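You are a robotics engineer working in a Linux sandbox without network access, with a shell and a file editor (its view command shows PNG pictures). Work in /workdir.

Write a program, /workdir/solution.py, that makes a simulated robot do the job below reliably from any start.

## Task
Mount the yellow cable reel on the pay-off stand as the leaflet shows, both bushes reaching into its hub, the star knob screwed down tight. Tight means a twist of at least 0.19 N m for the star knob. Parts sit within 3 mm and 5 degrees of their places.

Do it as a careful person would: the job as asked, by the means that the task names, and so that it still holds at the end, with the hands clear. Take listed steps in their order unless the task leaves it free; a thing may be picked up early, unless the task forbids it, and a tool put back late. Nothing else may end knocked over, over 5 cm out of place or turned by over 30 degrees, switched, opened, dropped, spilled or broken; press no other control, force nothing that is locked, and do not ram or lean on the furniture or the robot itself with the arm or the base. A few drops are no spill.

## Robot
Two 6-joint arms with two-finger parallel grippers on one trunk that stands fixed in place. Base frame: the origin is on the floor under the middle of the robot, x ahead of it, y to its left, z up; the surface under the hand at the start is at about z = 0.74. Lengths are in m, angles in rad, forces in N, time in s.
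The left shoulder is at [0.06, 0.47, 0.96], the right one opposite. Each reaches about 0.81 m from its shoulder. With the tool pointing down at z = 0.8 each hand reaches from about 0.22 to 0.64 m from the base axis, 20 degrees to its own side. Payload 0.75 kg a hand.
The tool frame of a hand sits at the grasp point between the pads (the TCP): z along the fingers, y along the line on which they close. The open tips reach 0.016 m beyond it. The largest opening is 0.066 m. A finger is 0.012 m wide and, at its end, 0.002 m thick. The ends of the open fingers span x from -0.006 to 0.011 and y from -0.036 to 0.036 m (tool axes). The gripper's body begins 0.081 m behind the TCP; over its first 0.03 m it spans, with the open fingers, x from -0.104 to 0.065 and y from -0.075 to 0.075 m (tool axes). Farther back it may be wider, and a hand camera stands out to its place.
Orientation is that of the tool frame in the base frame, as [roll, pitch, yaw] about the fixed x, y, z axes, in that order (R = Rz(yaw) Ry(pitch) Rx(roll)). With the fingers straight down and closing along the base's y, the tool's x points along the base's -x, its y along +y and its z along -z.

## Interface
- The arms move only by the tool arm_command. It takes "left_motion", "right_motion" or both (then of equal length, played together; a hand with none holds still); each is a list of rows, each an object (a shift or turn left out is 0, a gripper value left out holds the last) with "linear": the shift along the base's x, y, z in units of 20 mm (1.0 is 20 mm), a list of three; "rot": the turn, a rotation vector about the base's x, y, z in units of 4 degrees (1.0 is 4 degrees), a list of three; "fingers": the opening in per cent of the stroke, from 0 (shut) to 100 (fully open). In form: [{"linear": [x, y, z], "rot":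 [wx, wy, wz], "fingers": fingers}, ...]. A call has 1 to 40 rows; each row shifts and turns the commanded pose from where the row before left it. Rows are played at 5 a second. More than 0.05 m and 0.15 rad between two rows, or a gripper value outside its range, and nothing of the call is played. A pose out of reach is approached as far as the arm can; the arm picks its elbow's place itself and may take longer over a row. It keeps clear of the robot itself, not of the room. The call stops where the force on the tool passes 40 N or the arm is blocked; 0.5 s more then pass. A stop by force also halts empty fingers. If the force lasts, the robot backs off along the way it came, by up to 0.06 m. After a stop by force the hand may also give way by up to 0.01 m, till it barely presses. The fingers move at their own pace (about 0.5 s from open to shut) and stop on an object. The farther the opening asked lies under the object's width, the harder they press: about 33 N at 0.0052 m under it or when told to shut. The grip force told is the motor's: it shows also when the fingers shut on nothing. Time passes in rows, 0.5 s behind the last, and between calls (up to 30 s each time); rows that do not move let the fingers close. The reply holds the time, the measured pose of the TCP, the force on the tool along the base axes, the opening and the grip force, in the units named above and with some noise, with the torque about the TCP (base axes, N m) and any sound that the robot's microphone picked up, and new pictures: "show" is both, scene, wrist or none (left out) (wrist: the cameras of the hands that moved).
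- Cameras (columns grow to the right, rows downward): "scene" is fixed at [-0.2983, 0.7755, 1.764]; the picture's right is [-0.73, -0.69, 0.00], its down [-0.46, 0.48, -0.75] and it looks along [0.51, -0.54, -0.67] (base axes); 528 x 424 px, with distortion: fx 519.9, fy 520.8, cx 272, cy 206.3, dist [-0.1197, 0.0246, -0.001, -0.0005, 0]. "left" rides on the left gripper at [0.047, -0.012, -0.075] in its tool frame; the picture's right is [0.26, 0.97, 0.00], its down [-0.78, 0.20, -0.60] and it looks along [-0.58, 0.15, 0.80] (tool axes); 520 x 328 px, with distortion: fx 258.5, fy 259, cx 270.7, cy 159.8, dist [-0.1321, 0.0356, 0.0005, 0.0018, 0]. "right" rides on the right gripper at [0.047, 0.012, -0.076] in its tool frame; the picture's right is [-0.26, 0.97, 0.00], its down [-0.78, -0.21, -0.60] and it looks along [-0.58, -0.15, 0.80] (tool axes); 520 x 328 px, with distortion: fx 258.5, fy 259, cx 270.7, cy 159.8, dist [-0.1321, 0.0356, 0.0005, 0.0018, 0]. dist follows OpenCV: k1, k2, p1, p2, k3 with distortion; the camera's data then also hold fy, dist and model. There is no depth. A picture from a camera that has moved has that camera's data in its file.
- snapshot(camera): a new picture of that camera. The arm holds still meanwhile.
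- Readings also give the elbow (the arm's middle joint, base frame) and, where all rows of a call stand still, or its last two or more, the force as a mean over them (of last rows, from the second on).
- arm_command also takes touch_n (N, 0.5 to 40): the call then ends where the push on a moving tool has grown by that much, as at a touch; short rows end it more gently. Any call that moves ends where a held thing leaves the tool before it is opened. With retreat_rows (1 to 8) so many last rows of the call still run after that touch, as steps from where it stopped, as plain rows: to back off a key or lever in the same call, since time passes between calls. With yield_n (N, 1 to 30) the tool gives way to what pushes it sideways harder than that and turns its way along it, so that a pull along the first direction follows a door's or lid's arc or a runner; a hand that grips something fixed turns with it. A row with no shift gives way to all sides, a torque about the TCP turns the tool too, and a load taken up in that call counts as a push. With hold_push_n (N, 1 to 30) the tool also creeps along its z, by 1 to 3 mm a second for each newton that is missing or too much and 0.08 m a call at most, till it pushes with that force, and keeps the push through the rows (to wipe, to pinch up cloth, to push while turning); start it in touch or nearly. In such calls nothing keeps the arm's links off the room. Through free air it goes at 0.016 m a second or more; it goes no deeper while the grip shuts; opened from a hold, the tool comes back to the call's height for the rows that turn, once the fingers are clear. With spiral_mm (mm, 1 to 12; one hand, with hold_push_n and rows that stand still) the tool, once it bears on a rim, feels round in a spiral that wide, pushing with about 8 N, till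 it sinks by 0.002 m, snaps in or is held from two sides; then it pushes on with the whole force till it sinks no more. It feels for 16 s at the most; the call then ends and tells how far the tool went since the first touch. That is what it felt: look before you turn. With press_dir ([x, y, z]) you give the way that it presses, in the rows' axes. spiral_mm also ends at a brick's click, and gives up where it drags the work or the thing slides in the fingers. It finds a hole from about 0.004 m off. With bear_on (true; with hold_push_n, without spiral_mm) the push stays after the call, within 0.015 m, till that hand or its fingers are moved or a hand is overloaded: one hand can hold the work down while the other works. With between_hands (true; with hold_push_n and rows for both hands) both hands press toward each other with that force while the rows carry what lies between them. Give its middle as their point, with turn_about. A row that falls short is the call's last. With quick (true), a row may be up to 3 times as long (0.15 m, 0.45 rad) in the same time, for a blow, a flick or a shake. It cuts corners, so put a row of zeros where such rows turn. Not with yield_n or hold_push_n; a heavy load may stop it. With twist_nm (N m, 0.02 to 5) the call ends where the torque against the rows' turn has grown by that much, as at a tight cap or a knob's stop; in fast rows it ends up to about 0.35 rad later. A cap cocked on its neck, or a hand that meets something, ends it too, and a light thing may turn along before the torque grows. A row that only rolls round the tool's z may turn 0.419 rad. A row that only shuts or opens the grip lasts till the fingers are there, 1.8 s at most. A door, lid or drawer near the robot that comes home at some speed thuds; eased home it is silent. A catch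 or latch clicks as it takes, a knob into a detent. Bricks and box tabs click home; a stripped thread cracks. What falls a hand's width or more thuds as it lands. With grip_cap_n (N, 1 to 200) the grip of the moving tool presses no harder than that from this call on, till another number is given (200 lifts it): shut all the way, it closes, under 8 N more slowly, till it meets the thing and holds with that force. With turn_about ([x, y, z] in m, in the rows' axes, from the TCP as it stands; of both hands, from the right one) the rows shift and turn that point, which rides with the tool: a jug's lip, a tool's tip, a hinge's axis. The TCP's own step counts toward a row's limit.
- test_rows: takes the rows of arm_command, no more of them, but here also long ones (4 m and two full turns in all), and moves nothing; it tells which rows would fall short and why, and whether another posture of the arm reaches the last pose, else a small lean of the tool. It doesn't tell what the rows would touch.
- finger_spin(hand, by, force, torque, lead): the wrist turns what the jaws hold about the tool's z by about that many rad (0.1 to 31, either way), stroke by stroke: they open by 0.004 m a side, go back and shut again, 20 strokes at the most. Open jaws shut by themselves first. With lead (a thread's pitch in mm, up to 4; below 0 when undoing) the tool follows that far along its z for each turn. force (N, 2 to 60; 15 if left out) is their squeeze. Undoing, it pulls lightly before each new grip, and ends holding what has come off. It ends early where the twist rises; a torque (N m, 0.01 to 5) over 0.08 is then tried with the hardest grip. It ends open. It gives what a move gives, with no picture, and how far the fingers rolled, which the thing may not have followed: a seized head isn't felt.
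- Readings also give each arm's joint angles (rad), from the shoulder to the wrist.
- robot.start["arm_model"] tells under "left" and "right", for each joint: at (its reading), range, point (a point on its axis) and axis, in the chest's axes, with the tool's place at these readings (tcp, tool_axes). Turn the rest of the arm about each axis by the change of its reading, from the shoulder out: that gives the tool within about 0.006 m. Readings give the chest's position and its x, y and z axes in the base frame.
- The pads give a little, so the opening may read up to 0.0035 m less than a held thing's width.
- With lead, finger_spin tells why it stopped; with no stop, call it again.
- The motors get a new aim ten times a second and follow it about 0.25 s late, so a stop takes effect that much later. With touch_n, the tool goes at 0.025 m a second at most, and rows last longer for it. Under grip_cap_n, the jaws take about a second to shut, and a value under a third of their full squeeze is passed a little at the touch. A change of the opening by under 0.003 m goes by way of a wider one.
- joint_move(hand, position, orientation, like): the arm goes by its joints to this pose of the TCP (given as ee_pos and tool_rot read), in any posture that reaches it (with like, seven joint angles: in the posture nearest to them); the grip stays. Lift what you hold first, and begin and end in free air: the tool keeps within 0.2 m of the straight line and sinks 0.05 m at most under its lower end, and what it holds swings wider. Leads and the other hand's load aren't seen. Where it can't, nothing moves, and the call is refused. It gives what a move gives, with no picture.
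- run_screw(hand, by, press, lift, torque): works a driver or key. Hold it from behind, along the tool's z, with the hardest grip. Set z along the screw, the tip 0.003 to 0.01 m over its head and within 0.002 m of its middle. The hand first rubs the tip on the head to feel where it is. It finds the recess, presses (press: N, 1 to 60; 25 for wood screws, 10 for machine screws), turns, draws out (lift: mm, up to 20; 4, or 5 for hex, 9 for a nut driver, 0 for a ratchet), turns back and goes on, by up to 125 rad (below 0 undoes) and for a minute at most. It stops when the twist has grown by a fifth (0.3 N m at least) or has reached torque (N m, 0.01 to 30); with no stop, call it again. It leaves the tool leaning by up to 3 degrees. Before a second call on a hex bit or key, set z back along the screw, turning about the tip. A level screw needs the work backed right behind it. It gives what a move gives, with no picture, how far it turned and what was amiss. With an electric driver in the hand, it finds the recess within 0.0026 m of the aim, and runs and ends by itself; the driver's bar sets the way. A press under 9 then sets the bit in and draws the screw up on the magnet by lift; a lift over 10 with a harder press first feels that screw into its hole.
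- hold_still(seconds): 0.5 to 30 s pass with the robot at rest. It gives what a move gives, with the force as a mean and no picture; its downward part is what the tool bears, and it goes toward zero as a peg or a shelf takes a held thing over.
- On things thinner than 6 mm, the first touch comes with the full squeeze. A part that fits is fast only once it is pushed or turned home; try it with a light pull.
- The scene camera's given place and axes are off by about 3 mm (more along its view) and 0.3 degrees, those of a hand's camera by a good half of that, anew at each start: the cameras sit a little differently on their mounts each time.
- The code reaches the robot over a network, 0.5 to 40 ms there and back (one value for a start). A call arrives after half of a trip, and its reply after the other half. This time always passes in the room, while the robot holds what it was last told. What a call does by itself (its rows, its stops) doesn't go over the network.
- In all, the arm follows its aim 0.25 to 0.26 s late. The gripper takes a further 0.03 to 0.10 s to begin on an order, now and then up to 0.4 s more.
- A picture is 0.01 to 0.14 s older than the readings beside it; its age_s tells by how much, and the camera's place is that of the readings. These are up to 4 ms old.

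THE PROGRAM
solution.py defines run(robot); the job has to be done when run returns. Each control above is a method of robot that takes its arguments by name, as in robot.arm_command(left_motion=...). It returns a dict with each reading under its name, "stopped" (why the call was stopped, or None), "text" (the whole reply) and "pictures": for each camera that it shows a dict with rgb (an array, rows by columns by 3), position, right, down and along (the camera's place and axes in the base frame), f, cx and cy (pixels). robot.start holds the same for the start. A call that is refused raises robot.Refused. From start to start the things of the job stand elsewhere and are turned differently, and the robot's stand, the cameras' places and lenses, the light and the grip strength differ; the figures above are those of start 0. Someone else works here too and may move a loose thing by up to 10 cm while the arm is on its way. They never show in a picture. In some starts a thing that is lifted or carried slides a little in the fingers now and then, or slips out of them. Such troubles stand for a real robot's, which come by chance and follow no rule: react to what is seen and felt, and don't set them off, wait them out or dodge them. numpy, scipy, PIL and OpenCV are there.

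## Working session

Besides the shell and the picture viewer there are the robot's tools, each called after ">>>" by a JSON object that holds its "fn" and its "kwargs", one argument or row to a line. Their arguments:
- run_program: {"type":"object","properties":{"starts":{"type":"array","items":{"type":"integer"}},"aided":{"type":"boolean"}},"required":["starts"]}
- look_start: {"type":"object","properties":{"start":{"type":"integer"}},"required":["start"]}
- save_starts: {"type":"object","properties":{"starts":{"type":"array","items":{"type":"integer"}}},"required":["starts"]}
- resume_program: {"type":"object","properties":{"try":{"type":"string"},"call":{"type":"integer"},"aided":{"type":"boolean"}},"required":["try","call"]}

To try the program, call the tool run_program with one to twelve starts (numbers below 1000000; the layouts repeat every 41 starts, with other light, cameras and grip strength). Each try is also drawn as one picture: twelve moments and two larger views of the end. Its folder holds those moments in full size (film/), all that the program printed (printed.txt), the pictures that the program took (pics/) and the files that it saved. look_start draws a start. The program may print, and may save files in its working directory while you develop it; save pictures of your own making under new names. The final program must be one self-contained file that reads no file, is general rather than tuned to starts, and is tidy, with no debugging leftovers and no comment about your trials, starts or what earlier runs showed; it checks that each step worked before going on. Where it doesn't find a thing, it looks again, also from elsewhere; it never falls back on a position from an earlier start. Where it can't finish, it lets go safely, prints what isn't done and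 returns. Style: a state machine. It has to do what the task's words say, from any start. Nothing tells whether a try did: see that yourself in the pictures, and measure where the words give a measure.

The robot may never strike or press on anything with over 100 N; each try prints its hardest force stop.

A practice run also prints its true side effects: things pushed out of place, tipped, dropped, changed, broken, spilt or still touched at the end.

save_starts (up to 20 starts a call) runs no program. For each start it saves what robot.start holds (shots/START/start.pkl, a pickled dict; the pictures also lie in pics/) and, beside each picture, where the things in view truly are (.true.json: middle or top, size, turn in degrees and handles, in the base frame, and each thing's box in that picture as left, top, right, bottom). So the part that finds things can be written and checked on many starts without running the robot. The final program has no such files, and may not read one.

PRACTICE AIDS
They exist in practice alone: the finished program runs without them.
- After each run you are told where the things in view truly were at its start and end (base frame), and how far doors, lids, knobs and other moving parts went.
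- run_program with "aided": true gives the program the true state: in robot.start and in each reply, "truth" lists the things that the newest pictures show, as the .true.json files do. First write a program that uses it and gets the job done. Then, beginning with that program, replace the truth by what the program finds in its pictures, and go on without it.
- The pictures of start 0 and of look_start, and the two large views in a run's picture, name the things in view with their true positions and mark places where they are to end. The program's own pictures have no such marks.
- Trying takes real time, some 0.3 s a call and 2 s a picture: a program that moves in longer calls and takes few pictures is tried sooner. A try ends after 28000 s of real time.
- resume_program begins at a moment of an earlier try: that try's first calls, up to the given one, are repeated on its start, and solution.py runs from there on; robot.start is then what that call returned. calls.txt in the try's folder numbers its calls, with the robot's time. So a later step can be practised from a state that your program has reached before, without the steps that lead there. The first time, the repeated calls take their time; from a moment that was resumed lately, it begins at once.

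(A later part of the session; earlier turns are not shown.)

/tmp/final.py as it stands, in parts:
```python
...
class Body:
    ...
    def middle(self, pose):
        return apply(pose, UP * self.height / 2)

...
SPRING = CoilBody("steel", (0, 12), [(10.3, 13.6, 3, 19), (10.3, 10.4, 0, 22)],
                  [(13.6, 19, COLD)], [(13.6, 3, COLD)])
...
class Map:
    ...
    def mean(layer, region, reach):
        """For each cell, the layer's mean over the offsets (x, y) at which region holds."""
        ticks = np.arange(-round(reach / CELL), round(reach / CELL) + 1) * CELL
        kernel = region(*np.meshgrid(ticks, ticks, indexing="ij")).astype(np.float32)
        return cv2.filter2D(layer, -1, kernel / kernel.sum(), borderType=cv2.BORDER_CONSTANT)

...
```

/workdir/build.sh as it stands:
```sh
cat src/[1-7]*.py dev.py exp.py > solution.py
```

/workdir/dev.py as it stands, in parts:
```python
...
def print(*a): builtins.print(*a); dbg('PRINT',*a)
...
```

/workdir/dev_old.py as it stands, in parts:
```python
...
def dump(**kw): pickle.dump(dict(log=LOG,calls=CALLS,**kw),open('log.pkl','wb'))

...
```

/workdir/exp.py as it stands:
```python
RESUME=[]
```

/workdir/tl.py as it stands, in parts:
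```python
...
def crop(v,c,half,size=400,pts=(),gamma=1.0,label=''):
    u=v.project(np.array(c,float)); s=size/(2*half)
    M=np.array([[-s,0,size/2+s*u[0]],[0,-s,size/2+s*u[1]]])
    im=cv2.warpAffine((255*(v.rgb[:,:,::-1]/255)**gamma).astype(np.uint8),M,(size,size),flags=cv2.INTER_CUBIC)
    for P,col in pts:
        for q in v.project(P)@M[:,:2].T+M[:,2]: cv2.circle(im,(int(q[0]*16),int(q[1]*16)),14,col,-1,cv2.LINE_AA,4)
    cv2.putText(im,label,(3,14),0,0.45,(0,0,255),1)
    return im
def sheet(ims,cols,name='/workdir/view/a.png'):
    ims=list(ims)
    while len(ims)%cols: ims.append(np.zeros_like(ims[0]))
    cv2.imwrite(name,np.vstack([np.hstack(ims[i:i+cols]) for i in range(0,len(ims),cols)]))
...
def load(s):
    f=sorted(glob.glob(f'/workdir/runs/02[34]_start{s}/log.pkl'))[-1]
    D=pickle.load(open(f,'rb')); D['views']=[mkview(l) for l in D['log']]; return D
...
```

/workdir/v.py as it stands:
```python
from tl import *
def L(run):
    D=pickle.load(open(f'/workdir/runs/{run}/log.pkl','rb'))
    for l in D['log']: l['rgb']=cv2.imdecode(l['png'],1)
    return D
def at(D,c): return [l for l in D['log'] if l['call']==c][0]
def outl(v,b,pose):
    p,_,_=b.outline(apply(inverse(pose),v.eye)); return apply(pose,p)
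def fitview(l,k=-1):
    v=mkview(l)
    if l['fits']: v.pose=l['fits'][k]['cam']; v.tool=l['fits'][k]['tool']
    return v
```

View /workdir/runs/047_start273/film.png

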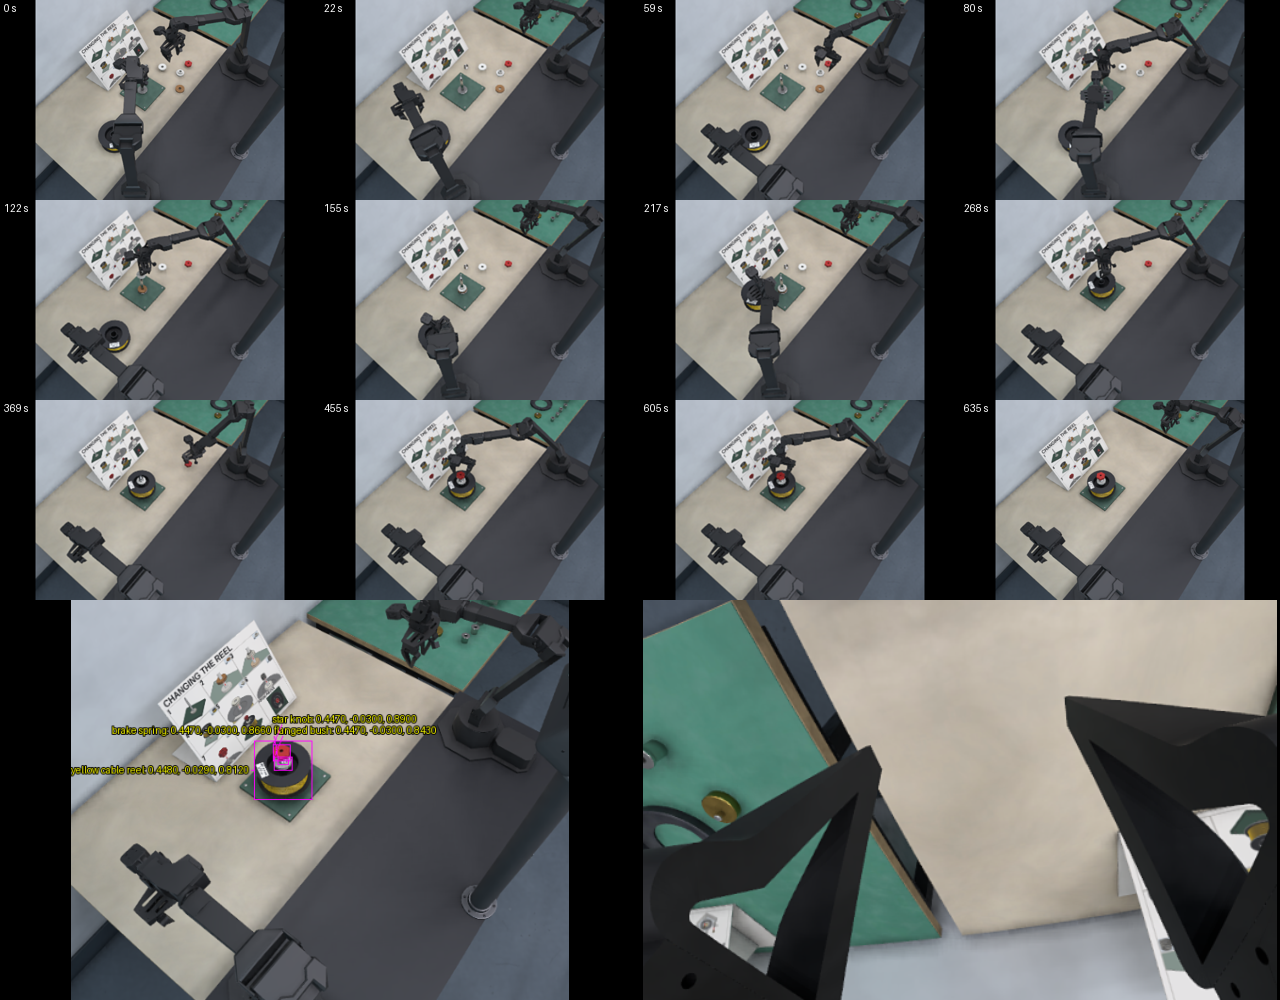

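```bash
cd /workdir; grep -B8 -A12 "not between the fingers" runs/047_start260/dbg.txt | cut -c1-200; echo; grep -B6 -A10 "do not get down" runs/047_start274/dbg.txt | cut -c1-200; echo; grep -B5 -A14 "Trouble: the left arm" runs/047_start273/dbg.txt | cut -c1-200
```

```text
    263 held at [ -0.5  -0.1 145.6] F [-2.5  2.7 -8.2] off [-0.3  0.3  0.5]
265 t372 SCREW
    267 look_at_knob knob s0.86 n95 d[ 0.4 -0.2 -1.7] r[-0.  -0.1  4.7] at[ -0.2  -0.9 145.3] tilt0.1 true [0.397, 0.07, 0.898] t0 y-156.0
    272 turn -119 w46.9 F [ 7.6 -8.5  0.4] M [0.23 0.08 0.02]
    275 turn -119 w47.1 F [ 2.4 -2.6 -4.3] M [ 0.04 -0.14  0.06]
    278 turn -119 w46.8 F [  9.3 -10.9  -0.7] M [0.28 0.08 0.04]
   [stop 283] stopped in row 34 (left hand): the held thing left the tool; the commanded pose is now the measured one
    283 turn -109 w0.0 F [ 0.5  0.  -0.5] M [0.03 0.06 0.02]
PRINT Trouble: the star knob is not between the fingers.
284 t448 RECOVER
287 t450 CHECK
    291 watch stand s1.00 n72 d[-1.3 -3.   1.4] r[-0. -0.  0.] at[-0.1  0.7 -0.4] tilt0.0 
    291 find_on_spindle knob s0.60 n55 d[-0.1  0.2  3.6] r[-0.1  0.5 -1.8] at[  1.1   1.4 141.6] tilt0.5 true [0.397, 0.07, 0.895] t0 y92.0
    291 find_on_spindle knob s0.98 n85 d[-0.   0.1  0. ] r[ 1.2 -0.5 -0.3] at[  1.2   1.3 142. ] tilt1.3 true [0.397, 0.07, 0.895] t0 y92.0
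291 t459 JUDGE
291 t459 SCREW
    296 look_at_knob knob s0.90 n97 d[ 0.1  0.1 -0.3] r[ 0.  -0.1  2.9] at[ -0.1  -0.6 141.7] tilt1.4 true [0.397, 0.07, 0.895] t0 y92.0
    300 turn -119 w46.8 F [ 6.7 -8.2  0.4] M [0.06 0.14 0.05]
    304 turn -119 w47.0 F [ 7.7 -9.   1.1] M [0.11 0.12 0.05]
    307 turn -119 w47.1 F [ 2.6 -3.7  6.5] M [0.12 0.12 0.06]
    310 turn -119 w47.2 F [ 10.  -11.1   0.8] M [0.2  0.02 0.05]

PRINT The lower bush is mounted.
109 t149 CHOOSE
    plan reel left lean 0 turn 0 cost 2.0 at [0.46  0.258 0.74 ] stop (array([0.355, 0.035, 0.74 ]), 0, 0)
109 t149 APPROACH
    113 approach reel s0.98 n183 d[ 0.1 -0.5 -0.6] r[-0.   0.2 -0. ] at[-89.9 335.7  -0.6] tilt0.2 
113 t157 PICK
PRINT Trouble: the fingers do not get down to the reel.
117 t162 RECOVER
120 t165 SEARCH
126 t172 CHOOSE
    plan reel left lean 0 turn 0 cost 2.0 at [0.406 0.182 0.74 ] stop (array([0.355, 0.035, 0.74 ]), 0, 0)
126 t172 APPROACH
    129 approach reel s0.89 n162 d[ 0.1 -0.5 -0.1] r[ 0.2  0.2 -0. ] at[-144.   258.8   -0.1] tilt0.3 
129 t180 PICK
    139 grip w36.7 F [-5.7  4.8 -0.1]
    141 look_in_hand reel s0.90 n103 d[-0.5 -0.6  0.5] r[-0.6  0.1  0. ] at[-147.   260.8   25.4] tilt1.0 
141 t192 PUT_DOWN

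    111 grip w37.4 F [1.7 0.2 3.5]
    113 look_in_hand reel s0.74 n87 d[-1.3 -0.3  0.7] r[-0.2 -0.1  0. ] at[-84.1 329.9  29.5] tilt0.4 
113 t160 CARRY
   [stop 115] stopped in row 10 (left hand): the held thing left the tool; the commanded pose is now the measured one
   [115] {'heard': 'thud'}
PRINT Trouble: the left arm was stopped: stopped in row 10 (left hand): the held thing left the tool; the commanded pose is now the measured one.
115 t165 RECOVER
118 t168 CHECK
    122 watch stand s1.00 n74 d[-1.6 -2.1  1.6] r[-0.  0.  0.] at[0.5 0.7 0.2] tilt0.0 
PRINT The reel is not on the spindle.
122 t176 SEARCH
    135 SPACE reel n3 s0.98 t0 at[0.435 0.164 0.772] 6s 
135 t199 CHOOSE
    plan reel left lean 35 turn 30 cost 6.2 at [0.435 0.164 0.74 ] stop None
135 t199 APPROACH
    138 approach reel s0.95 n205 d[ 0.9  0.4 -1.3] r[0.  0.2 0. ] at[-16.2 189.3  -1.3] tilt0.2 
138 t207 PICK
    142 grip w37.5 F [-2.7  2.4  3.3]
    144 look_in_hand reel s0.87 n104 d[ 0.6 -0.1  0.5] r[-0.3 -0.3  0. ] at[-17.3 191.2  23. ] tilt0.5 
144 t215 CARRY
```

```bash
cd /workdir; cp -r src src_047; cat src/[1-7]*.py > solution.py; python lint.py solution.py; python -c "import solution"; wc -l solution.py; awk 'length>120' solution.py | wc -l; grep -n "open(\|pickle\|truth\|dbg\|start [0-9]\|TODO" solution.py; md5sum solution.py
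```

```text
unused local outline eye
2106 solution.py
0
9999ffb64ebcdbf6fd830d71cf8c116c  solution.py
```

>>> {"fn": "run_program", "kwargs": {
  "starts": [30,31,32,33,34,35,36,37,38,39,40],
  "aided": false
}}

```text
start 30: the program ran to its end; ended at 628 s after 369 calls; force stops 0; side effects: none; picture: runs/048_start30/film.png
truly, at the start (base frame, m): cork brake disc middle [0.311, -0.083, 0.744], turned 88.0 degrees; flanged bush middle [0.648, -0.106, 0.752], turned -51.0 degrees; yellow cable reel middle [0.483, 0.174, 0.773], turned -149.0 degrees; flanged bush middle [0.527, -0.262, 0.752], turned -82.0 degrees; brake spring middle [0.462, -0.189, 0.751], turned 148.0 degrees; star knob middle [0.449, -0.377, 0.752], turned -84.0 degrees
truly, at the end (base frame, m): yellow cable reel middle [0.497, -0.03, 0.812], turned -123.0 degrees; flanged bush middle [0.497, -0.03, 0.843], turned -80.0 degrees; brake spring middle [0.497, -0.03, 0.866], turned -170.0 degrees; star knob middle [0.497, -0.03, 0.89], turned -105.0 degrees
The cork disc is mounted.
The lower bush is mounted.
The reel is mounted.
The upper bush is mounted.
The spring is mounted.
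The star knob is turned down with a twist of 0.62 N m.
The reel is mounted and the star knob is tight.

start 31: the program ran to its end; ended at 732 s after 435 calls; force stops 0; side effects: none; picture: runs/048_start31/film.png
truly, at the start (base frame, m): 
truly, at the end (base frame, m): yellow cable reel middle [0.497, 0.069, 0.812], turned -49.0 degrees; flanged bush middle [0.497, 0.07, 0.843], turned -36.0 degrees; brake spring middle [0.497, 0.07, 0.866], turned -99.0 degrees; star knob middle [0.497, 0.07, 0.89], turned -148.0 degrees
The cork disc is mounted.
The lower bush is mounted.
The reel is mounted.
The upper bush is stuck above its seat.
The upper bush is mounted.
The spring is mounted.
The star knob is turned down with a twist of 0.64 N m.
The reel is mounted and the star knob is tight.

start 32: the program ran to its end; ended at 651 s after 379 calls; force stops 0; side effects: none; picture: runs/048_start32/film.png
truly, at the start (base frame, m): 
truly, at the end (base frame, m): yellow cable reel middle [0.547, -0.08, 0.812], turned -125.0 degrees; flanged bush middle [0.547, -0.08, 0.843], turned -112.0 degrees; brake spring middle [0.547, -0.08, 0.866], turned 16.0 degrees; star knob middle [0.547, -0.08, 0.89], turned 86.0 degrees
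The cork disc is mounted.
The lower bush is mounted.
The reel is mounted.
The upper bush is mounted.
The spring is mounted.
The star knob is turned down with a twist of 0.76 N m.
The reel is mounted and the star knob is tight.

start 33: the program ran to its end; ended at 530 s after 297 calls; force stops 0; side effects: none; picture: runs/048_start33/film.png
truly, at the start (base frame, m): cork brake disc middle [0.532, -0.337, 0.744], turned -79.0 degrees; flanged bush middle [0.271, -0.092, 0.752], turned -176.0 degrees; yellow cable reel middle [0.458, 0.284, 0.773], turned 88.0 degrees; flanged bush middle [0.428, -0.26, 0.752], turned -75.0 degrees; brake spring middle [0.272, -0.329, 0.751], turned 157.0 degrees; star knob middle [0.423, -0.41, 0.752], turned 129.0 degrees
truly, at the end (base frame, m): yellow cable reel middle [0.397, -0.08, 0.812], turned 14.0 degrees; flanged bush middle [0.397, -0.08, 0.843], turned -55.0 degrees; brake spring middle [0.397, -0.08, 0.866], turned 153.0 degrees; star knob middle [0.397, -0.08, 0.89], turned 155.0 degrees
Trouble: the cork disc is not where it was.
The cork disc is mounted.
The lower bush is mounted.
The reel is mounted.
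The upper bush is mounted.
The spring is mounted.
The star knob is turned down with a twist of 0.70 N m.
The reel is mounted and the star knob is tight.

start 34: the program ran to its end; ended at 654 s after 381 calls; force stops 0; side effects: none; picture: runs/048_start34/film.png
truly, at the start (base frame, m): cork brake disc middle [0.472, -0.173, 0.744], turned -98.0 degrees; flanged bush middle [0.284, -0.222, 0.752], turned -35.0 degrees; yellow cable reel middle [0.49, 0.263, 0.773], turned 145.0 degrees; flanged bush middle [0.289, -0.13, 0.752], turned -106.0 degrees; brake spring middle [0.517, -0.065, 0.751], turned -76.0 degrees; star knob middle [0.426, -0.312, 0.752], turned -85.0 degrees
truly, at the end (base frame, m): yellow cable reel middle [0.447, 0.07, 0.812], turned 119.0 degrees; flanged bush middle [0.447, 0.07, 0.843], turned -69.0 degrees; brake spring middle [0.447, 0.07, 0.866], turned -91.0 degrees; star knob middle [0.447, 0.07, 0.89], turned -111.0 degrees
The cork disc is mounted.
The lower bush is mounted.
Trouble: the left arm was stopped: stopped in row 7 (left hand): the held thing left the tool; the commanded pose is now the measured one.
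Trouble: the left arm was stopped: stopped in row 7 (left hand): the held thing left the tool; the commanded pose is now the measured one.
The reel is mounted.
The upper bush is mounted.
Trouble: the spring is not where it was.
The spring is mounted.
The star knob is turned down with a twist of 0.65 N m.
The reel is mounted and the star knob is tight.

start 35: the program ran to its end; ended at 898 s after 565 calls; force stops 0; side effects: none; picture: runs/048_start35/film.png
truly, at the start (base frame, m): 
truly, at the end (base frame, m): yellow cable reel middle [0.547, 0.02, 0.812], turned 60.0 degrees; flanged bush middle [0.547, 0.02, 0.843], turned -28.0 degrees; brake spring middle [0.546, 0.02, 0.866], turned 80.0 degrees; star knob middle [0.547, 0.02, 0.89], turned 48.0 degrees
The cork disc is mounted.
Trouble: the lower bush is not where it was.
The lower bush is mounted.
The reel is mounted.
The upper bush is mounted.
The spring is mounted.
The star knob is turned down with a twist of 0.83 N m.
The reel is mounted and the star knob is tight.

start 36: the program ran to its end; ended at 977 s after 577 calls; force stops 0; side effects: none; picture: runs/048_start36/film.png
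truly, at the start (base frame, m): cork brake disc middle [0.322, -0.012, 0.744], turned 50.0 degrees; flanged bush middle [0.405, -0.198, 0.752], turned 85.0 degrees; yellow cable reel middle [0.323, 0.37, 0.773], turned -40.0 degrees; flanged bush middle [0.447, -0.047, 0.752], turned -122.0 degrees; brake spring middle [0.449, -0.121, 0.751], turned -157.0 degrees; star knob middle [0.241, -0.184, 0.752], turned 40.0 degrees; pay-off leaflet middle [0.681, 0.024, 0.873], turned -96.0 degrees
truly, at the end (base frame, m): yellow cable reel middle [0.398, 0.119, 0.812], turned -61.0 degrees; flanged bush middle [0.397, 0.12, 0.843], turned -61.0 degrees; brake spring middle [0.397, 0.12, 0.866], turned -89.0 degrees; star knob middle [0.397, 0.12, 0.89], turned -45.0 degrees; orbit crank middle [0.377, -0.765, 0.753], turned -90.0 degrees
The cork disc is mounted.
Trouble: the lower bush is not in the fingers.
The lower bush is mounted.
Trouble: the left arm was stopped: stopped in row 3 (left hand): the held thing left the tool; the commanded pose is now the measured one.
The reel is mounted.
The upper bush is stuck above its seat.
The upper bush is stuck above its seat.
The upper bush is stuck above its seat.
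The upper bush is stuck above its seat.
The upper bush is stuck above its seat.
The upper bush is stuck above its seat.
The upper bush is stuck above its seat.
The upper bush is stuck above its seat.
The upper bush is stuck above its seat.
The upper bush is stuck above its seat.
The upper bush is mounted.
The spring is mounted.
The star knob is turned down with a twist of 0.86 N m.
The reel is mounted and the star knob is tight.

start 37: the program ran to its end; ended at 566 s after 311 calls; force stops 0; side effects: none; picture: runs/048_start37/film.png
truly, at the start (base frame, m): cork brake disc middle [0.514, -0.332, 0.744], turned 16.0 degrees; flanged bush middle [0.28, -0.365, 0.752], turned -64.0 degrees; yellow cable reel middle [0.433, 0.142, 0.773], turned -24.0 degrees; flanged bush middle [0.414, -0.231, 0.752], turned -94.0 degrees; brake spring middle [0.267, -0.198, 0.751], turned -43.0 degrees; star knob middle [0.546, -0.194, 0.752], turned 1.0 degrees
truly, at the end (base frame, m): yellow cable reel middle [0.397, -0.081, 0.812], turned -74.0 degrees; flanged bush middle [0.397, -0.08, 0.843], turned -121.0 degrees; brake spring middle [0.397, -0.08, 0.866], turned -47.0 degrees; star knob middle [0.397, -0.08, 0.89], turned 34.0 degrees
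The cork disc is mounted.
The lower bush is mounted.
The reel is mounted.
The upper bush is stuck above its seat.
The upper bush is mounted.
The spring is mounted.
The star knob is turned down with a twist of 0.73 N m.
The reel is mounted and the star knob is tight.

start 38: the program ran to its end; ended at 600 s after 332 calls; force stops 0; side effects: none; picture: runs/048_start38/film.png
truly, at the start (base frame, m): cork brake disc middle [0.307, -0.149, 0.744], turned 28.0 degrees; flanged bush middle [0.472, -0.307, 0.752], turned -33.0 degrees; yellow cable reel middle [0.398, 0.304, 0.773], turned -160.0 degrees; flanged bush middle [0.444, -0.148, 0.752], turned -72.0 degrees; brake spring middle [0.336, -0.302, 0.751], turned -19.0 degrees; star knob middle [0.475, -0.059, 0.752], turned -173.0 degrees; pay-off leaflet middle [0.681, -0.027, 0.873], turned -94.0 degrees
truly, at the end (base frame, m): yellow cable reel middle [0.446, 0.07, 0.812], turned -180.0 degrees; flanged bush middle [0.447, 0.07, 0.843], turned -97.0 degrees; brake spring middle [0.448, 0.07, 0.866], turned -54.0 degrees; star knob middle [0.447, 0.07, 0.89], turned 160.0 degrees
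The cork disc is mounted.
The lower bush is mounted.
The reel is mounted.
The upper bush is mounted.
The spring is mounted.
The star knob is turned down with a twist of 0.63 N m.
The reel is mounted and the star knob is tight.

start 39: the program ran to its end; ended at 632 s after 419 calls; force stops 0; side effects: none; picture: runs/048_start39/film.png
truly, at the start (base frame, m): cork brake disc middle [0.344, 0.044, 0.744], turned 24.0 degrees; flanged bush middle [0.368, -0.261, 0.752], turned 66.0 degrees; yellow cable reel middle [0.469, 0.295, 0.773], turned -163.0 degrees; flanged bush middle [0.394, -0.126, 0.752], turned -83.0 degrees; brake spring middle [0.477, -0.111, 0.751], turned 34.0 degrees; star knob middle [0.479, -0.294, 0.752], turned -104.0 degrees
truly, at the end (base frame, m): yellow cable reel middle [0.497, 0.02, 0.812], turned -155.0 degrees; flanged bush middle [0.497, 0.02, 0.843], turned -85.0 degrees; brake spring middle [0.469, -0.009, 0.855], turned -128.0 degrees; star knob middle [0.479, -0.294, 0.752], turned -104.0 degrees
The cork disc is mounted.
Trouble: the lower bush is not where it was.
The lower bush is mounted.
The reel is mounted.
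The upper bush is stuck above its seat.
The upper bush is stuck above its seat.
The upper bush is mounted.
The spring is stuck above its seat.
Trouble: the spring is not where it was.
The spring is stuck above its seat.
Trouble: the spring is not where it was.
The spring is stuck above its seat.
Trouble: the spring is not where it was.
The spring is stuck above its seat.
Trouble: the spring is not where it was.
The spring is stuck above its seat.
Trouble: the spring is not where it was.
The spring is stuck above its seat.
Trouble: the spring is not where it was.
The spring is stuck above its seat.
Trouble: the spring is not where it was.
The spring is stuck above its seat.
Trouble: the spring is not where it was.
The spring is stuck above its seat.
Trouble: the spring is not where it was.
The spring is stuck above its seat.
Trouble: the spring is not where it was.
The spring is stuck above its seat.
Trouble: the spring is not where it was.
The spring is stuck above its seat.
Trouble: the spring is not where it was.
The spring is stuck above its seat.
Trouble: the spring is not where it was.
The spring is stuck above its seat.
Trouble: the spring is not where it was.
Not done: spring, star knob.

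start 40: the program ran to its end; ended at 574 s after 307 calls; force stops 0; side effects: none; picture: runs/048_start40/film.png
truly, at the start (base frame, m): cork brake disc middle [0.247, -0.247, 0.744], turned 8.0 degrees; flanged bush middle [0.515, -0.105, 0.752], turned -102.0 degrees; yellow cable reel middle [0.406, 0.215, 0.773], turned -113.0 degrees; flanged bush middle [0.283, -0.141, 0.752], turned -112.0 degrees; brake spring middle [0.371, -0.173, 0.751], turned 67.0 degrees; star knob middle [0.406, -0.316, 0.752], turned 98.0 degrees
truly, at the end (base frame, m): yellow cable reel middle [0.397, 0.02, 0.812], turned -129.0 degrees; flanged bush middle [0.397, 0.02, 0.843], turned -137.0 degrees; brake spring middle [0.397, 0.02, 0.866], turned 99.0 degrees; star knob middle [0.397, 0.02, 0.89], turned 161.0 degrees
The cork disc is mounted.
The lower bush is mounted.
The reel is mounted.
The upper bush is mounted.
The spring is mounted.
The star knob is turned down with a twist of 0.80 N m.
The reel is mounted and the star knob is tight.
```

```bash
cd /workdir; cp solution.py final_048.py; ls runs/048_start39 runs/048_start39/pics | head -150 | tr '\n' ' '; echo; ls runs/048_start36/pics | tr '\n' ' '; sh build.sh
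```

```text
runs/048_start39: calls.txt film film.png pics printed.txt solution.py  runs/048_start39/pics: 000_left.json 000_left.png 000_right.json 000_right.png 000_scene.json 000_scene.png 004_left.json 004_left.png 006_left.json 006_left.png 009_left.json 009_left.png 011_left.json 011_left.png 013_left.json 013_left.png 016_left.json 016_left.png 018_left.json 018_left.png 021_left.json 021_left.png 023_left.json 023_left.png 027_right.json 027_right.png 029_right.json 029_right.png 032_right.json 032_right.png 034_right.json 034_right.png 036_right.json 036_right.png 039_right.json 039_right.png 041_right.json 041_right.png 044_right.json 044_right.png 046_right.json 046_right.png 051_left.json 051_left.png 062_left.json 062_left.png 065_left.json 065_left.png 073_right.json 073_right.png 081_right.json 081_right.png 094_right.json 094_right.png 098_right.json 098_right.png 106_right.json 106_right.png 108_right.json 108_right.png 112_right.json 112_right.png 121_right.json 121_right.png 125_right.json 125_right.png 134_left.json 134_left.png 139_left.json 139_left.png 149_left.json 149_left.png 153_left.json 153_left.png 160_left.json 160_left.png 163_left.json 163_left.png 175_right.json 175_right.png 182_right.json 182_right.png 188_right.json 188_right.png 193_left.json 193_left.png 202_left.json 202_left.png 206_left.json 206_left.png 211_right.json 211_right.png 222_right.json 222_right.png 249_right.json 249_right.png 274_right.json 274_right.png 278_right.json 278_right.png 282_right.json 282_right.png 290_right.json 290_right.png 293_right.json 293_right.png 303_right.json 303_right.png 321_left.json 321_left.png 326_left.json 326_left.png 332_right.json 332_right.png 336_left.json 336_left.png 343_right.json 343_right.png 347_left.json 347_left.png 354_right.json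 354_right.png 358_left.json 358_left.png 364_right.json 364_right.png 369_left.json 369_left.png 375_right.json 375_right.png 379_left.json 379_left.png 386_right.json 386_right.png 390_left.json 390_left.png 396_right.json 396_right.png 401_left.json 401_left.png 407_right.json 
000_left.json 000_left.png 000_right.json 000_right.png 000_scene.json 000_scene.png 004_left.json 004_left.png 006_left.json 006_left.png 009_left.json 009_left.png 011_left.json 011_left.png 014_left.json 014_left.png 016_left.json 016_left.png 020_left.json 020_left.png 022_left.json 022_left.png 024_left.json 024_left.png 028_right.json 028_right.png 031_right.json 031_right.png 033_right.json 033_right.png 036_right.json 036_right.png 038_right.json 038_right.png 040_right.json 040_right.png 043_right.json 043_right.png 045_right.json 045_right.png 047_right.json 047_right.png 053_left.json 053_left.png 062_left.json 062_left.png 066_left.json 066_left.png 076_right.json 076_right.png 088_right.json 088_right.png 093_right.json 093_right.png 103_right.json 103_right.png 108_right.json 108_right.png 119_left.json 119_left.png 135_left.json 135_left.png 137_left.json 137_left.png 141_left.json 141_left.png 149_left.json 149_left.png 152_left.json 152_left.png 161_right.json 161_right.png 164_right.json 164_right.png 177_right.json 177_right.png 181_left.json 181_left.png 196_left.json 196_left.png 198_left.json 198_left.png 200_left.json 200_left.png 203_left.json 203_left.png 205_left.json 205_left.png 209_left.json 209_left.png 217_left.json 217_left.png 220_left.json 220_left.png 234_right.json 234_right.png 240_right.json 240_right.png 245_right.json 245_right.png 250_right.json 250_right.png 257_right.json 257_right.png 260_right.json 260_right.png 268_left.json 268_left.png 271_left.json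 271_left.png 282_left.json 282_left.png 303_right.json 303_right.png 328_right.json 328_right.png 351_right.json 351_right.png 375_right.json 375_right.png 399_right.json 399_right.png 425_right.json 425_right.png 448_right.json 448_right.png 474_right.json 474_right.png 497_right.json 497_right.png 520_right.json 520_right.png 524_right.json 524_right.png 535_right.json 535_right.png 538_right.json 538_right.png 553_left.json 553_left.png 558_right.json 558_right.png 563_right.json 563_right.png 566_right.json 566_right.png 571_left.json 571_left.png 581_left.json 581_left.png 616_left.json 616_left.png 631_right.json 631_right.png 
```

View /workdir/runs/048_start39/film.png

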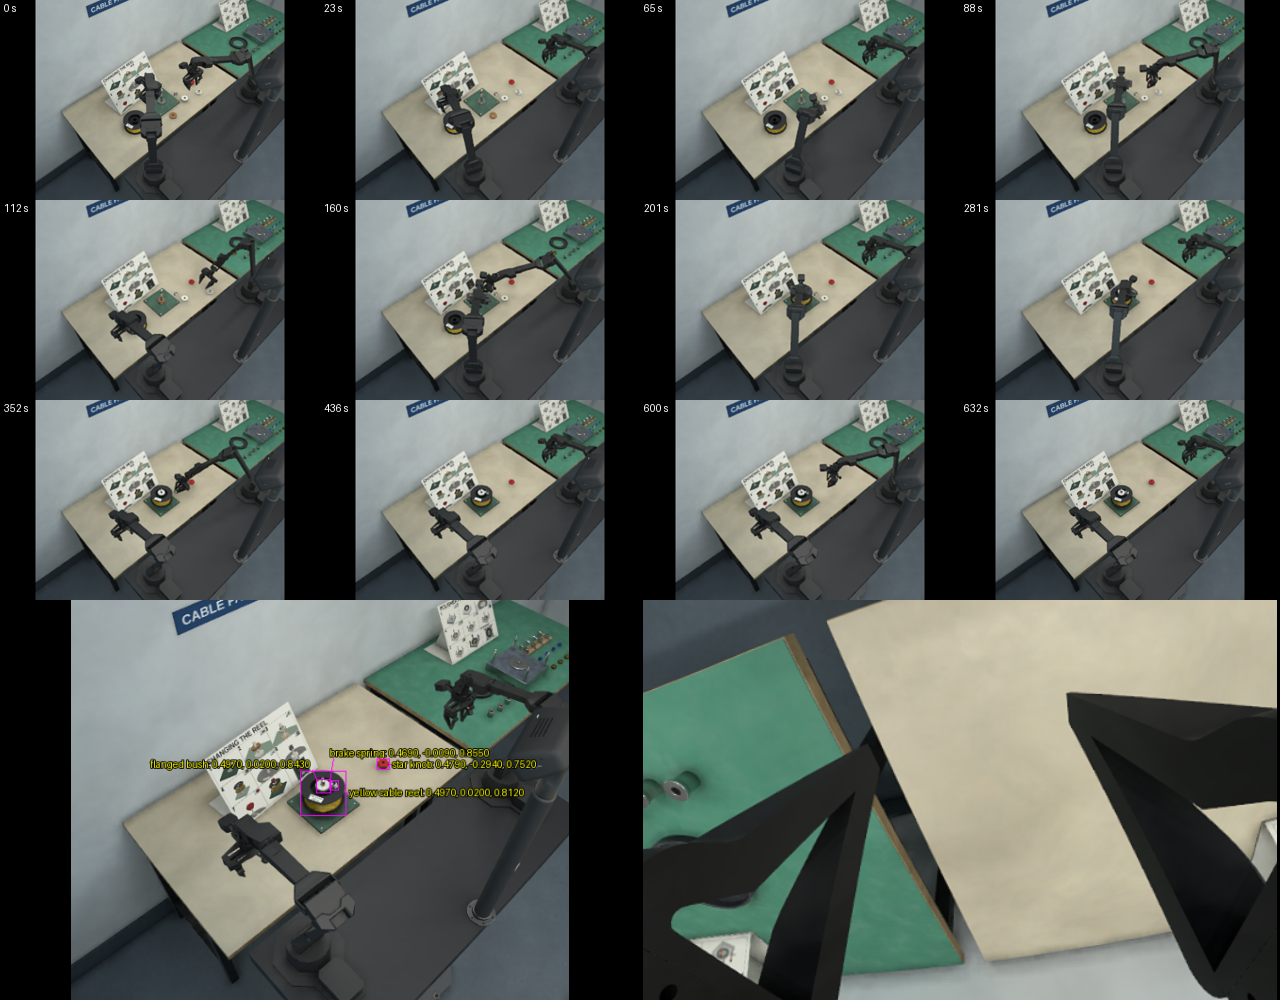

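>>> {"fn": "run_program", "kwargs": {
  "starts": [39,36,35],
  "aided": true
}}

```text
start 39: the program ran to its end; ended at 790 s after 504 calls; force stops 3, the hardest at 40 N; side effects: none; picture: runs/049_start39/film.png
truly, at the start (base frame, m): cork brake disc middle [0.344, 0.044, 0.744], turned 24.0 degrees; flanged bush middle [0.368, -0.261, 0.752], turned 66.0 degrees; yellow cable reel middle [0.469, 0.295, 0.773], turned -163.0 degrees; flanged bush middle [0.394, -0.126, 0.752], turned -83.0 degrees; brake spring middle [0.477, -0.111, 0.751], turned 34.0 degrees; star knob middle [0.479, -0.294, 0.752], turned -104.0 degrees
truly, at the end (base frame, m): yellow cable reel middle [0.497, 0.019, 0.812], turned 148.0 degrees; flanged bush middle [0.497, 0.02, 0.843], turned -83.0 degrees; brake spring middle [0.496, 0.02, 0.866], turned -17.0 degrees; star knob middle [0.497, 0.02, 0.89], turned -27.0 degrees
The cork disc is mounted.
The lower bush is mounted.
The reel is stuck above its seat.
The reel is mounted.
The upper bush is stuck above its seat.
The upper bush is mounted.
Trouble: the right arm was stopped: stopped in row 2 (right hand): the force on the tool passed its limit at 40 N (the readings are from after the stop); the commanded pose is now the measured one.
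Trouble: the right arm was stopped: stopped in row 2 (right hand): the force on the tool passed its limit at 40 N (the readings are from after the stop); the commanded pose is now the measured one.
Trouble: the right arm was stopped: stopped in row 2 (right hand): the force on the tool passed its limit at 40 N (the readings are from after the stop); the commanded pose is now the measured one.
The spring is mounted.
The star knob is turned down with a twist of 0.86 N m.
The reel is mounted and the star knob is tight.

start 36: the program ran to its end; ended at 599 s after 331 calls; force stops 0; side effects: none; picture: runs/049_start36/film.png
truly, at the start (base frame, m): cork brake disc middle [0.322, -0.012, 0.744], turned 50.0 degrees; flanged bush middle [0.405, -0.198, 0.752], turned 85.0 degrees; yellow cable reel middle [0.323, 0.37, 0.773], turned -40.0 degrees; flanged bush middle [0.447, -0.047, 0.752], turned -122.0 degrees; brake spring middle [0.449, -0.121, 0.751], turned -157.0 degrees; star knob middle [0.241, -0.184, 0.752], turned 40.0 degrees; pay-off leaflet middle [0.681, 0.024, 0.873], turned -96.0 degrees
truly, at the end (base frame, m): yellow cable reel middle [0.398, 0.12, 0.812], turned -65.0 degrees; flanged bush middle [0.397, 0.12, 0.843], turned -162.0 degrees; brake spring middle [0.397, 0.119, 0.866], turned -98.0 degrees; star knob middle [0.397, 0.12, 0.89], turned -44.0 degrees; orbit crank middle [0.377, -0.765, 0.753], turned -90.0 degrees
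The cork disc is mounted.
The lower bush is mounted.
The reel is mounted.
Trouble: the upper bush is not where it was.
The upper bush is mounted.
The spring is mounted.
The star knob is turned down with a twist of 0.68 N m.
The reel is mounted and the star knob is tight.

start 35: the program ran to its end; ended at 941 s after 594 calls; force stops 0; side effects: none; picture: runs/049_start35/film.png
truly, at the start (base frame, m): 
truly, at the end (base frame, m): yellow cable reel middle [0.547, 0.021, 0.812], turned 61.0 degrees; flanged bush middle [0.547, 0.02, 0.843], turned -31.0 degrees; brake spring middle [0.548, 0.02, 0.866], turned 140.0 degrees; star knob middle [0.547, 0.02, 0.89], turned 64.0 degrees
The cork disc is mounted.
The lower bush is mounted.
The reel is mounted.
The upper bush is mounted.
The spring is mounted.
The star knob is turned down with a twist of 0.72 N m.
The reel is mounted and the star knob is tight.
```

```bash
cd /workdir; grep -A75 "PRINT The upper bush is mounted" runs/049_start39/dbg.txt | cut -c1-170; python - <<'E'
import cv2,numpy as np
ims=[]
for n in '274_right 278_right 282_right 290_right 293_right 303_right 321_left 326_left 332_right'.split():
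    im=cv2.imread(f'runs/048_start39/pics/{n}.png')[::-1,::-1].copy(); cv2.putText(im,n,(3,14),0,.5,(0,0,255),1); ims.append(im)
cv2.imwrite('view/a.png',np.vstack([np.hstack(ims[i:i+3]) for i in (0,3,6)]))
E
```

```text
PRINT The upper bush is mounted.
244 t331 CHOOSE
    plan spring right lean 40 turn 30 cost 6.8 at [ 0.478 -0.11   0.74 ] stop None
244 t331 APPROACH
    248 approach spring s0.64 n42 d[ 0.4  1.3 -1.2] r[ 0. -0. -0.] at[ -24.4 -137.5   -1.2] tilt0.0 true [0.477, -0.111, 0.751] t0 y34.0
248 t336 CHOOSE
    plan spring right lean 40 turn 30 cost 6.7 at [ 0.474 -0.117  0.739] stop None
248 t336 APPROACH
    252 approach spring s0.79 n52 d[ 1.8  3.2 -2.4] r[ 0. -0. -0.] at[ -22.9 -135.    -3.6] tilt0.1 true [0.477, -0.111, 0.751] t0 y34.0
252 t342 PICK
    258 grip w25.4 F [-1.1 -0.4  3.2]
    260 look_in_hand spring s0.56 n20 d[-1.1  2.   0.5] r[ 4.8 -2.1 -0.1] at[ -25.3 -134.3   23.7] tilt4.8 true [0.475, -0.113, 0.778] t1 y34.0
    260 look_in_hand spring s0.96 n26 d[ 4.  8. -1.] r[-2.6  4.9  0. ] at[ -20.2 -128.2   22.2] tilt6.4 true [0.475, -0.113, 0.778] t1 y34.0
260 t351 CARRY
264 t356 THREAD
    267 held at [  2.2   0.8 142.3] F [2.9 1.4 2.8] off [0. 0. 0.]
    271 held at [  3.3   1.1 129.7] F [8.9 9.3 7.8] off [0. 0. 0.]
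   [stop 276] stopped in row 2 (right hand): the force on the tool passed its limit at 40 N (the readings are from after the stop); the commanded pose is now the measured
PRINT Trouble: the right arm was stopped: stopped in row 2 (right hand): the force on the tool passed its limit at 40 N (the readings are from after the stop); the comman
276 t368 RECOVER
277 t369 CARRY
281 t372 THREAD
    283 held at [  2.    0.9 143. ] F [3.5 4.4 3.7] off [0. 0. 0.]
    287 held at [  2.4   1.5 129.7] F [3.9 3.9 8.2] off [0. 0. 0.]
   [stop 292] stopped in row 2 (right hand): the force on the tool passed its limit at 40 N (the readings are from after the stop); the commanded pose is now the measured
PRINT Trouble: the right arm was stopped: stopped in row 2 (right hand): the force on the tool passed its limit at 40 N (the readings are from after the stop); the comman
292 t384 RECOVER
293 t385 CARRY
297 t389 THREAD
    303 held at [  1.3   1.7 146.6] F [2.5 2.4 5.3] off [0. 0. 0.]
    304 held at [  2.2   0.3 138.7] F [5.4 4.  3.8] off [0. 0. 0.]
    308 held at [  2.5   2.4 128.9] F [7.5 7.3 9.5] off [0. 0. 0.]
   [stop 314] stopped in row 2 (right hand): the force on the tool passed its limit at 40 N (the readings are from after the stop); the commanded pose is now the measured
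PRINT Trouble: the right arm was stopped: stopped in row 2 (right hand): the force on the tool passed its limit at 40 N (the readings are from after the stop); the comman
314 t406 RECOVER
315 t407 PUT_DOWN
    319 look_in_hand spring s0.87 n23 d[-1.9  0.3  2.5] r[-0.7 -4.6  0. ] at[-146.5 -152.6   33.3] tilt4.8 true [0.348, -0.131, 0.785] t4 y-37.0
323 t419 CHOOSE
    plan spring left lean 35 turn 0 cost 5.5 at [ 0.356 -0.13   0.74 ] stop None
323 t419 APPROACH
    328 approach spring s0.86 n56 d[-0.   0.7 -0.1] r[ 0. -0. -0.] at[-144.1 -150.6   -0.1] tilt0.1 true [0.353, -0.13, 0.751] t0 y-36.0
328 t431 PICK
    333 grip w26.4 F [-1.7  3.9  5.2]
    335 look_in_hand spring s0.89 n38 d[0.8 1.6 1.7] r[ 2.5 -0.  -0. ] at[-144.2 -146.2   25.7] tilt3.1 true [0.353, -0.127, 0.775] t1 y-35.0
335 t438 CARRY
339 t444 THREAD
    342 held at [ -1.7   0.3 139.9] F [ 1.2 -1.6  1.9] off [0. 0. 0.]
    346 held at [ -1.4   1.4 118.2] F [ 1.8 -2.   3.7] off [0. 0. 0.]
    347 held at [ -1.5   1.1 116.5] F [-3.9  5.9 -0.2] off [0. 0. 0.]
349 t456 CHECK
    353 watch stand s1.00 n73 d[-1.6 -1.9  1.5] r[-0. -0.  0.] at[ 0.3  0.6 -0.6] tilt0.0 
353 t464 JUDGE
PRINT The spring is mounted.
353 t464 CHOOSE
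    plan star knob right lean 40 turn -52 cost 7.3 at [ 0.48  -0.294  0.74 ] stop None
353 t464 APPROACH
    357 approach knob s0.95 n92 d[ 0.6 -0.2 -0.4] r[-0.1 -0.1  0.1] at[ -19.7 -314.4   -0.4] tilt0.2 true [0.479, -0.294, 0.752] t0 y-104.0
357 t470 PICK
    362 grip w46.3 F [-2.8 -1.1  2.6]
    364 look_in_hand knob s0.83 n69 d[0.5 1.5 0.4] r[-0.7 -1.1 -0.3] at[ -20.2 -312.6   29.1] tilt1.4 true [0.478, -0.292, 0.781] t1 y-104.0
364 t478 CARRY
    367 look_in_hand knob s0.87 n73 d[-0.1 -0.  -0.1] r[0.  0.1 0.1] at[ -6.7   3.2 166.2] tilt2.1 true [0.491, 0.024, 0.918] t3 y-26.0
368 t484 START_KNOB
    373 watch stand s1.00 n77 d[-1.5  1.8  1.2] r[ 0. -0.  0.] at[ 0.3 -0.4 -0.6] tilt0.0 
    373 centre knob s1.00 n35 d[-0.4 -0.4  0.2] r[-2.6 -0.8 -1.7] at[ -0.9  -0.7 155.1] tilt2.8 true [0.496, 0.02, 0.907] t2 y-27.0
    380 watch stand s1.00 n67 d[-1.4  1.8  1.2] r[-0. -0.  0.] at[ 0.4 -0.3 -0.2] tilt0.0 
    380 centre knob s0.97 n34 d[ 0.3  0.3 -0.2] r[-1.9 -0.2 -0.7] at[ -0.6   0.9 155.2] tilt1.4 true [0.497, 0.021, 0.907] t1 y-26.0
    384 watch stand s1.00 n72 d[-1.4  1.7  1.1] r[-0. -0. -0.] at[ 0.5 -0.7 -0.3] tilt0.0 
    384 centre knob s1.00 n36 d[0.2 0.2 0.3] r[-2.4 -0.6 -1. ] at[  0.1  -0.1 155.7] tilt2.3 true [0.497, 0.02, 0.908] t1 y-27.0
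   [stop 385] stopped in row 5 (right hand): it sank and bears again, or is held from two sides; the commanded pose is now the measured one
   [385] {'the right tool went since the first touch': [-0.0032, -0.0037, -0.0046]}
    385 held at [  0.3   0.4 147. ] F [-0.5  0.4  0.5] off [0.1 0.1 0.3]
    387 held at [ -0.4   0.1 147. ] F [ -7.4 -11.8   3.1] off [0.1 0.1 0.3]
387 t518 TRY_KNOB
    388 held at [ -0.7  -0.2 147.2] F [-4.1 -8.2 -8.5] off [0.1 0.1 0.3]
390 t523 SCREW
```

View /workdir/view/a.png

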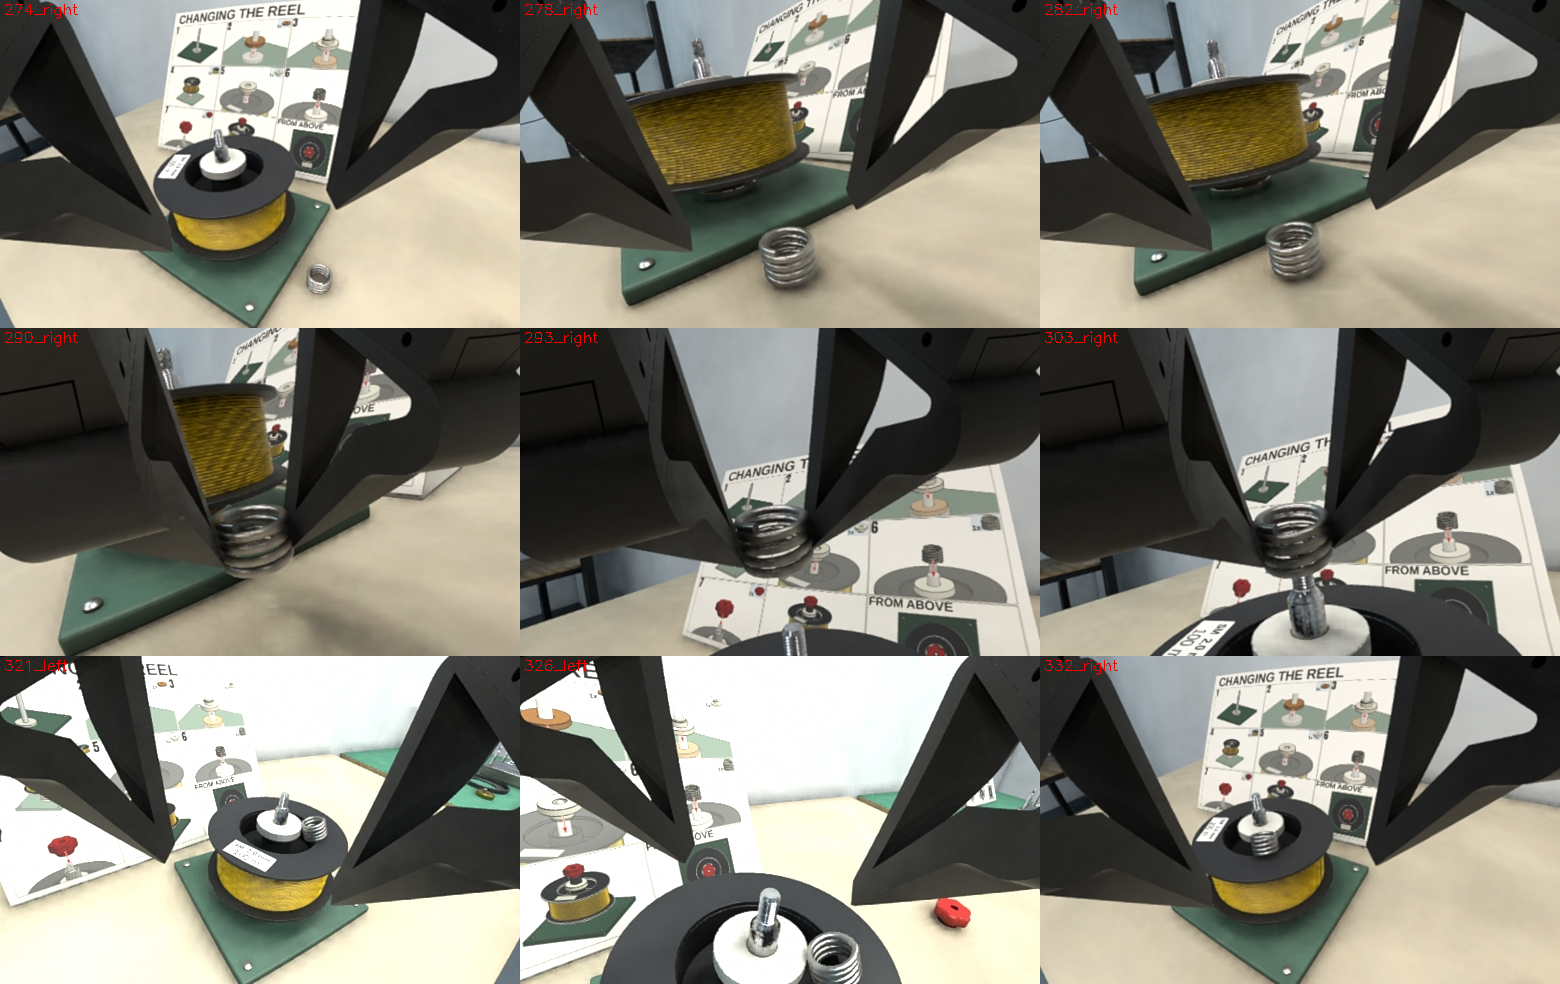

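```bash
cd /workdir; export MALLOC_TRIM_THRESHOLD_=1000000000 MALLOC_MMAP_THRESHOLD_=1000000000; grep -l "spring is stuck" runs/*/printed.txt | tr '\n' ' '; grep -l "SPACE spring" runs/*/dbg.txt | tr '\n' ' '; grep -l "centre spring" runs/*/dbg.txt | tr '\n' ' '; cat > sp0.py <<'E'
from v import *
out=[]
for d in sorted(glob.glob('runs/0[2-4]*')):
    if not os.path.exists(d+'/log.pkl') or d<'runs/025': continue
    try: D=pickle.load(open(d+'/log.pkl','rb'))
    except Exception: continue
    for l in D['log']:
        if 'fits' in l and any(f['n']=='spring' for f in l['fits']):
            l['run']=d[5:]; out.append(l)
pickle.dump(out,open('springs.pkl','wb'))
import collections
print(collections.Counter([f['who'] for l in out for f in l['fits'][-1:]]))
E
python sp0.py
```

```text
runs/048_start39/printed.txt runs/046_start223/dbg.txt Counter({'approach': 117, 'look_in_hand': 109})
```

```bash
cd /workdir; export MALLOC_TRIM_THRESHOLD_=1000000000 MALLOC_MMAP_THRESHOLD_=1000000000; cat > sp1.py <<'E'
from v import *
import copy
S=pickle.load(open('springs.pkl','rb'))
for l in S: l['rgb']=cv2.imdecode(l['png'],1)
AP=[l for l in S if l['fits'][-1]['who']=='approach']; IH=[l for l in S if l['fits'][-1]['who']=='look_in_hand']
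def mtc(v,place,k=1.3):
    size=int(k*4.5e-3*v.focal[0]/np.linalg.norm(place-v.eye))//2*2+3
    K=cv2.getStructuringElement(cv2.MORPH_ELLIPSE,(size,size))
    g=np.log(cv2.GaussianBlur(v.rgb.mean(2),(0,0),0.6)+12)
    op=lambda a:cv2.morphologyEx(a,cv2.MORPH_OPEN,K); cl=lambda a:cv2.morphologyEx(a,cv2.MORPH_CLOSE,K)
    t=np.maximum(op(cl(g))-cl(op(g)),0)
    w=copy.copy(v); w.rgb=np.dstack([255*t/(t+0.4)]*3).astype(np.float32); w.slope_maps={}; return w
if __name__=='__main__':
    ims=[]
    for l in AP[-12:]+IH[-12:]:
        v=fitview(l); p=l['fits'][-1]['pose']; c=SPRING.middle(p); h=0.03*v.focal[0]/np.linalg.norm(c-v.eye)
        P=[(outl(v,SPRING,p),(0,0,255))]
        ims+= [crop(v,c,h,190,label=l['run'][4:]),crop(mtc(v,c),c,h,190,P)]
    sheet(ims,8)
E
python sp1.py
```

```text
(no output)
```

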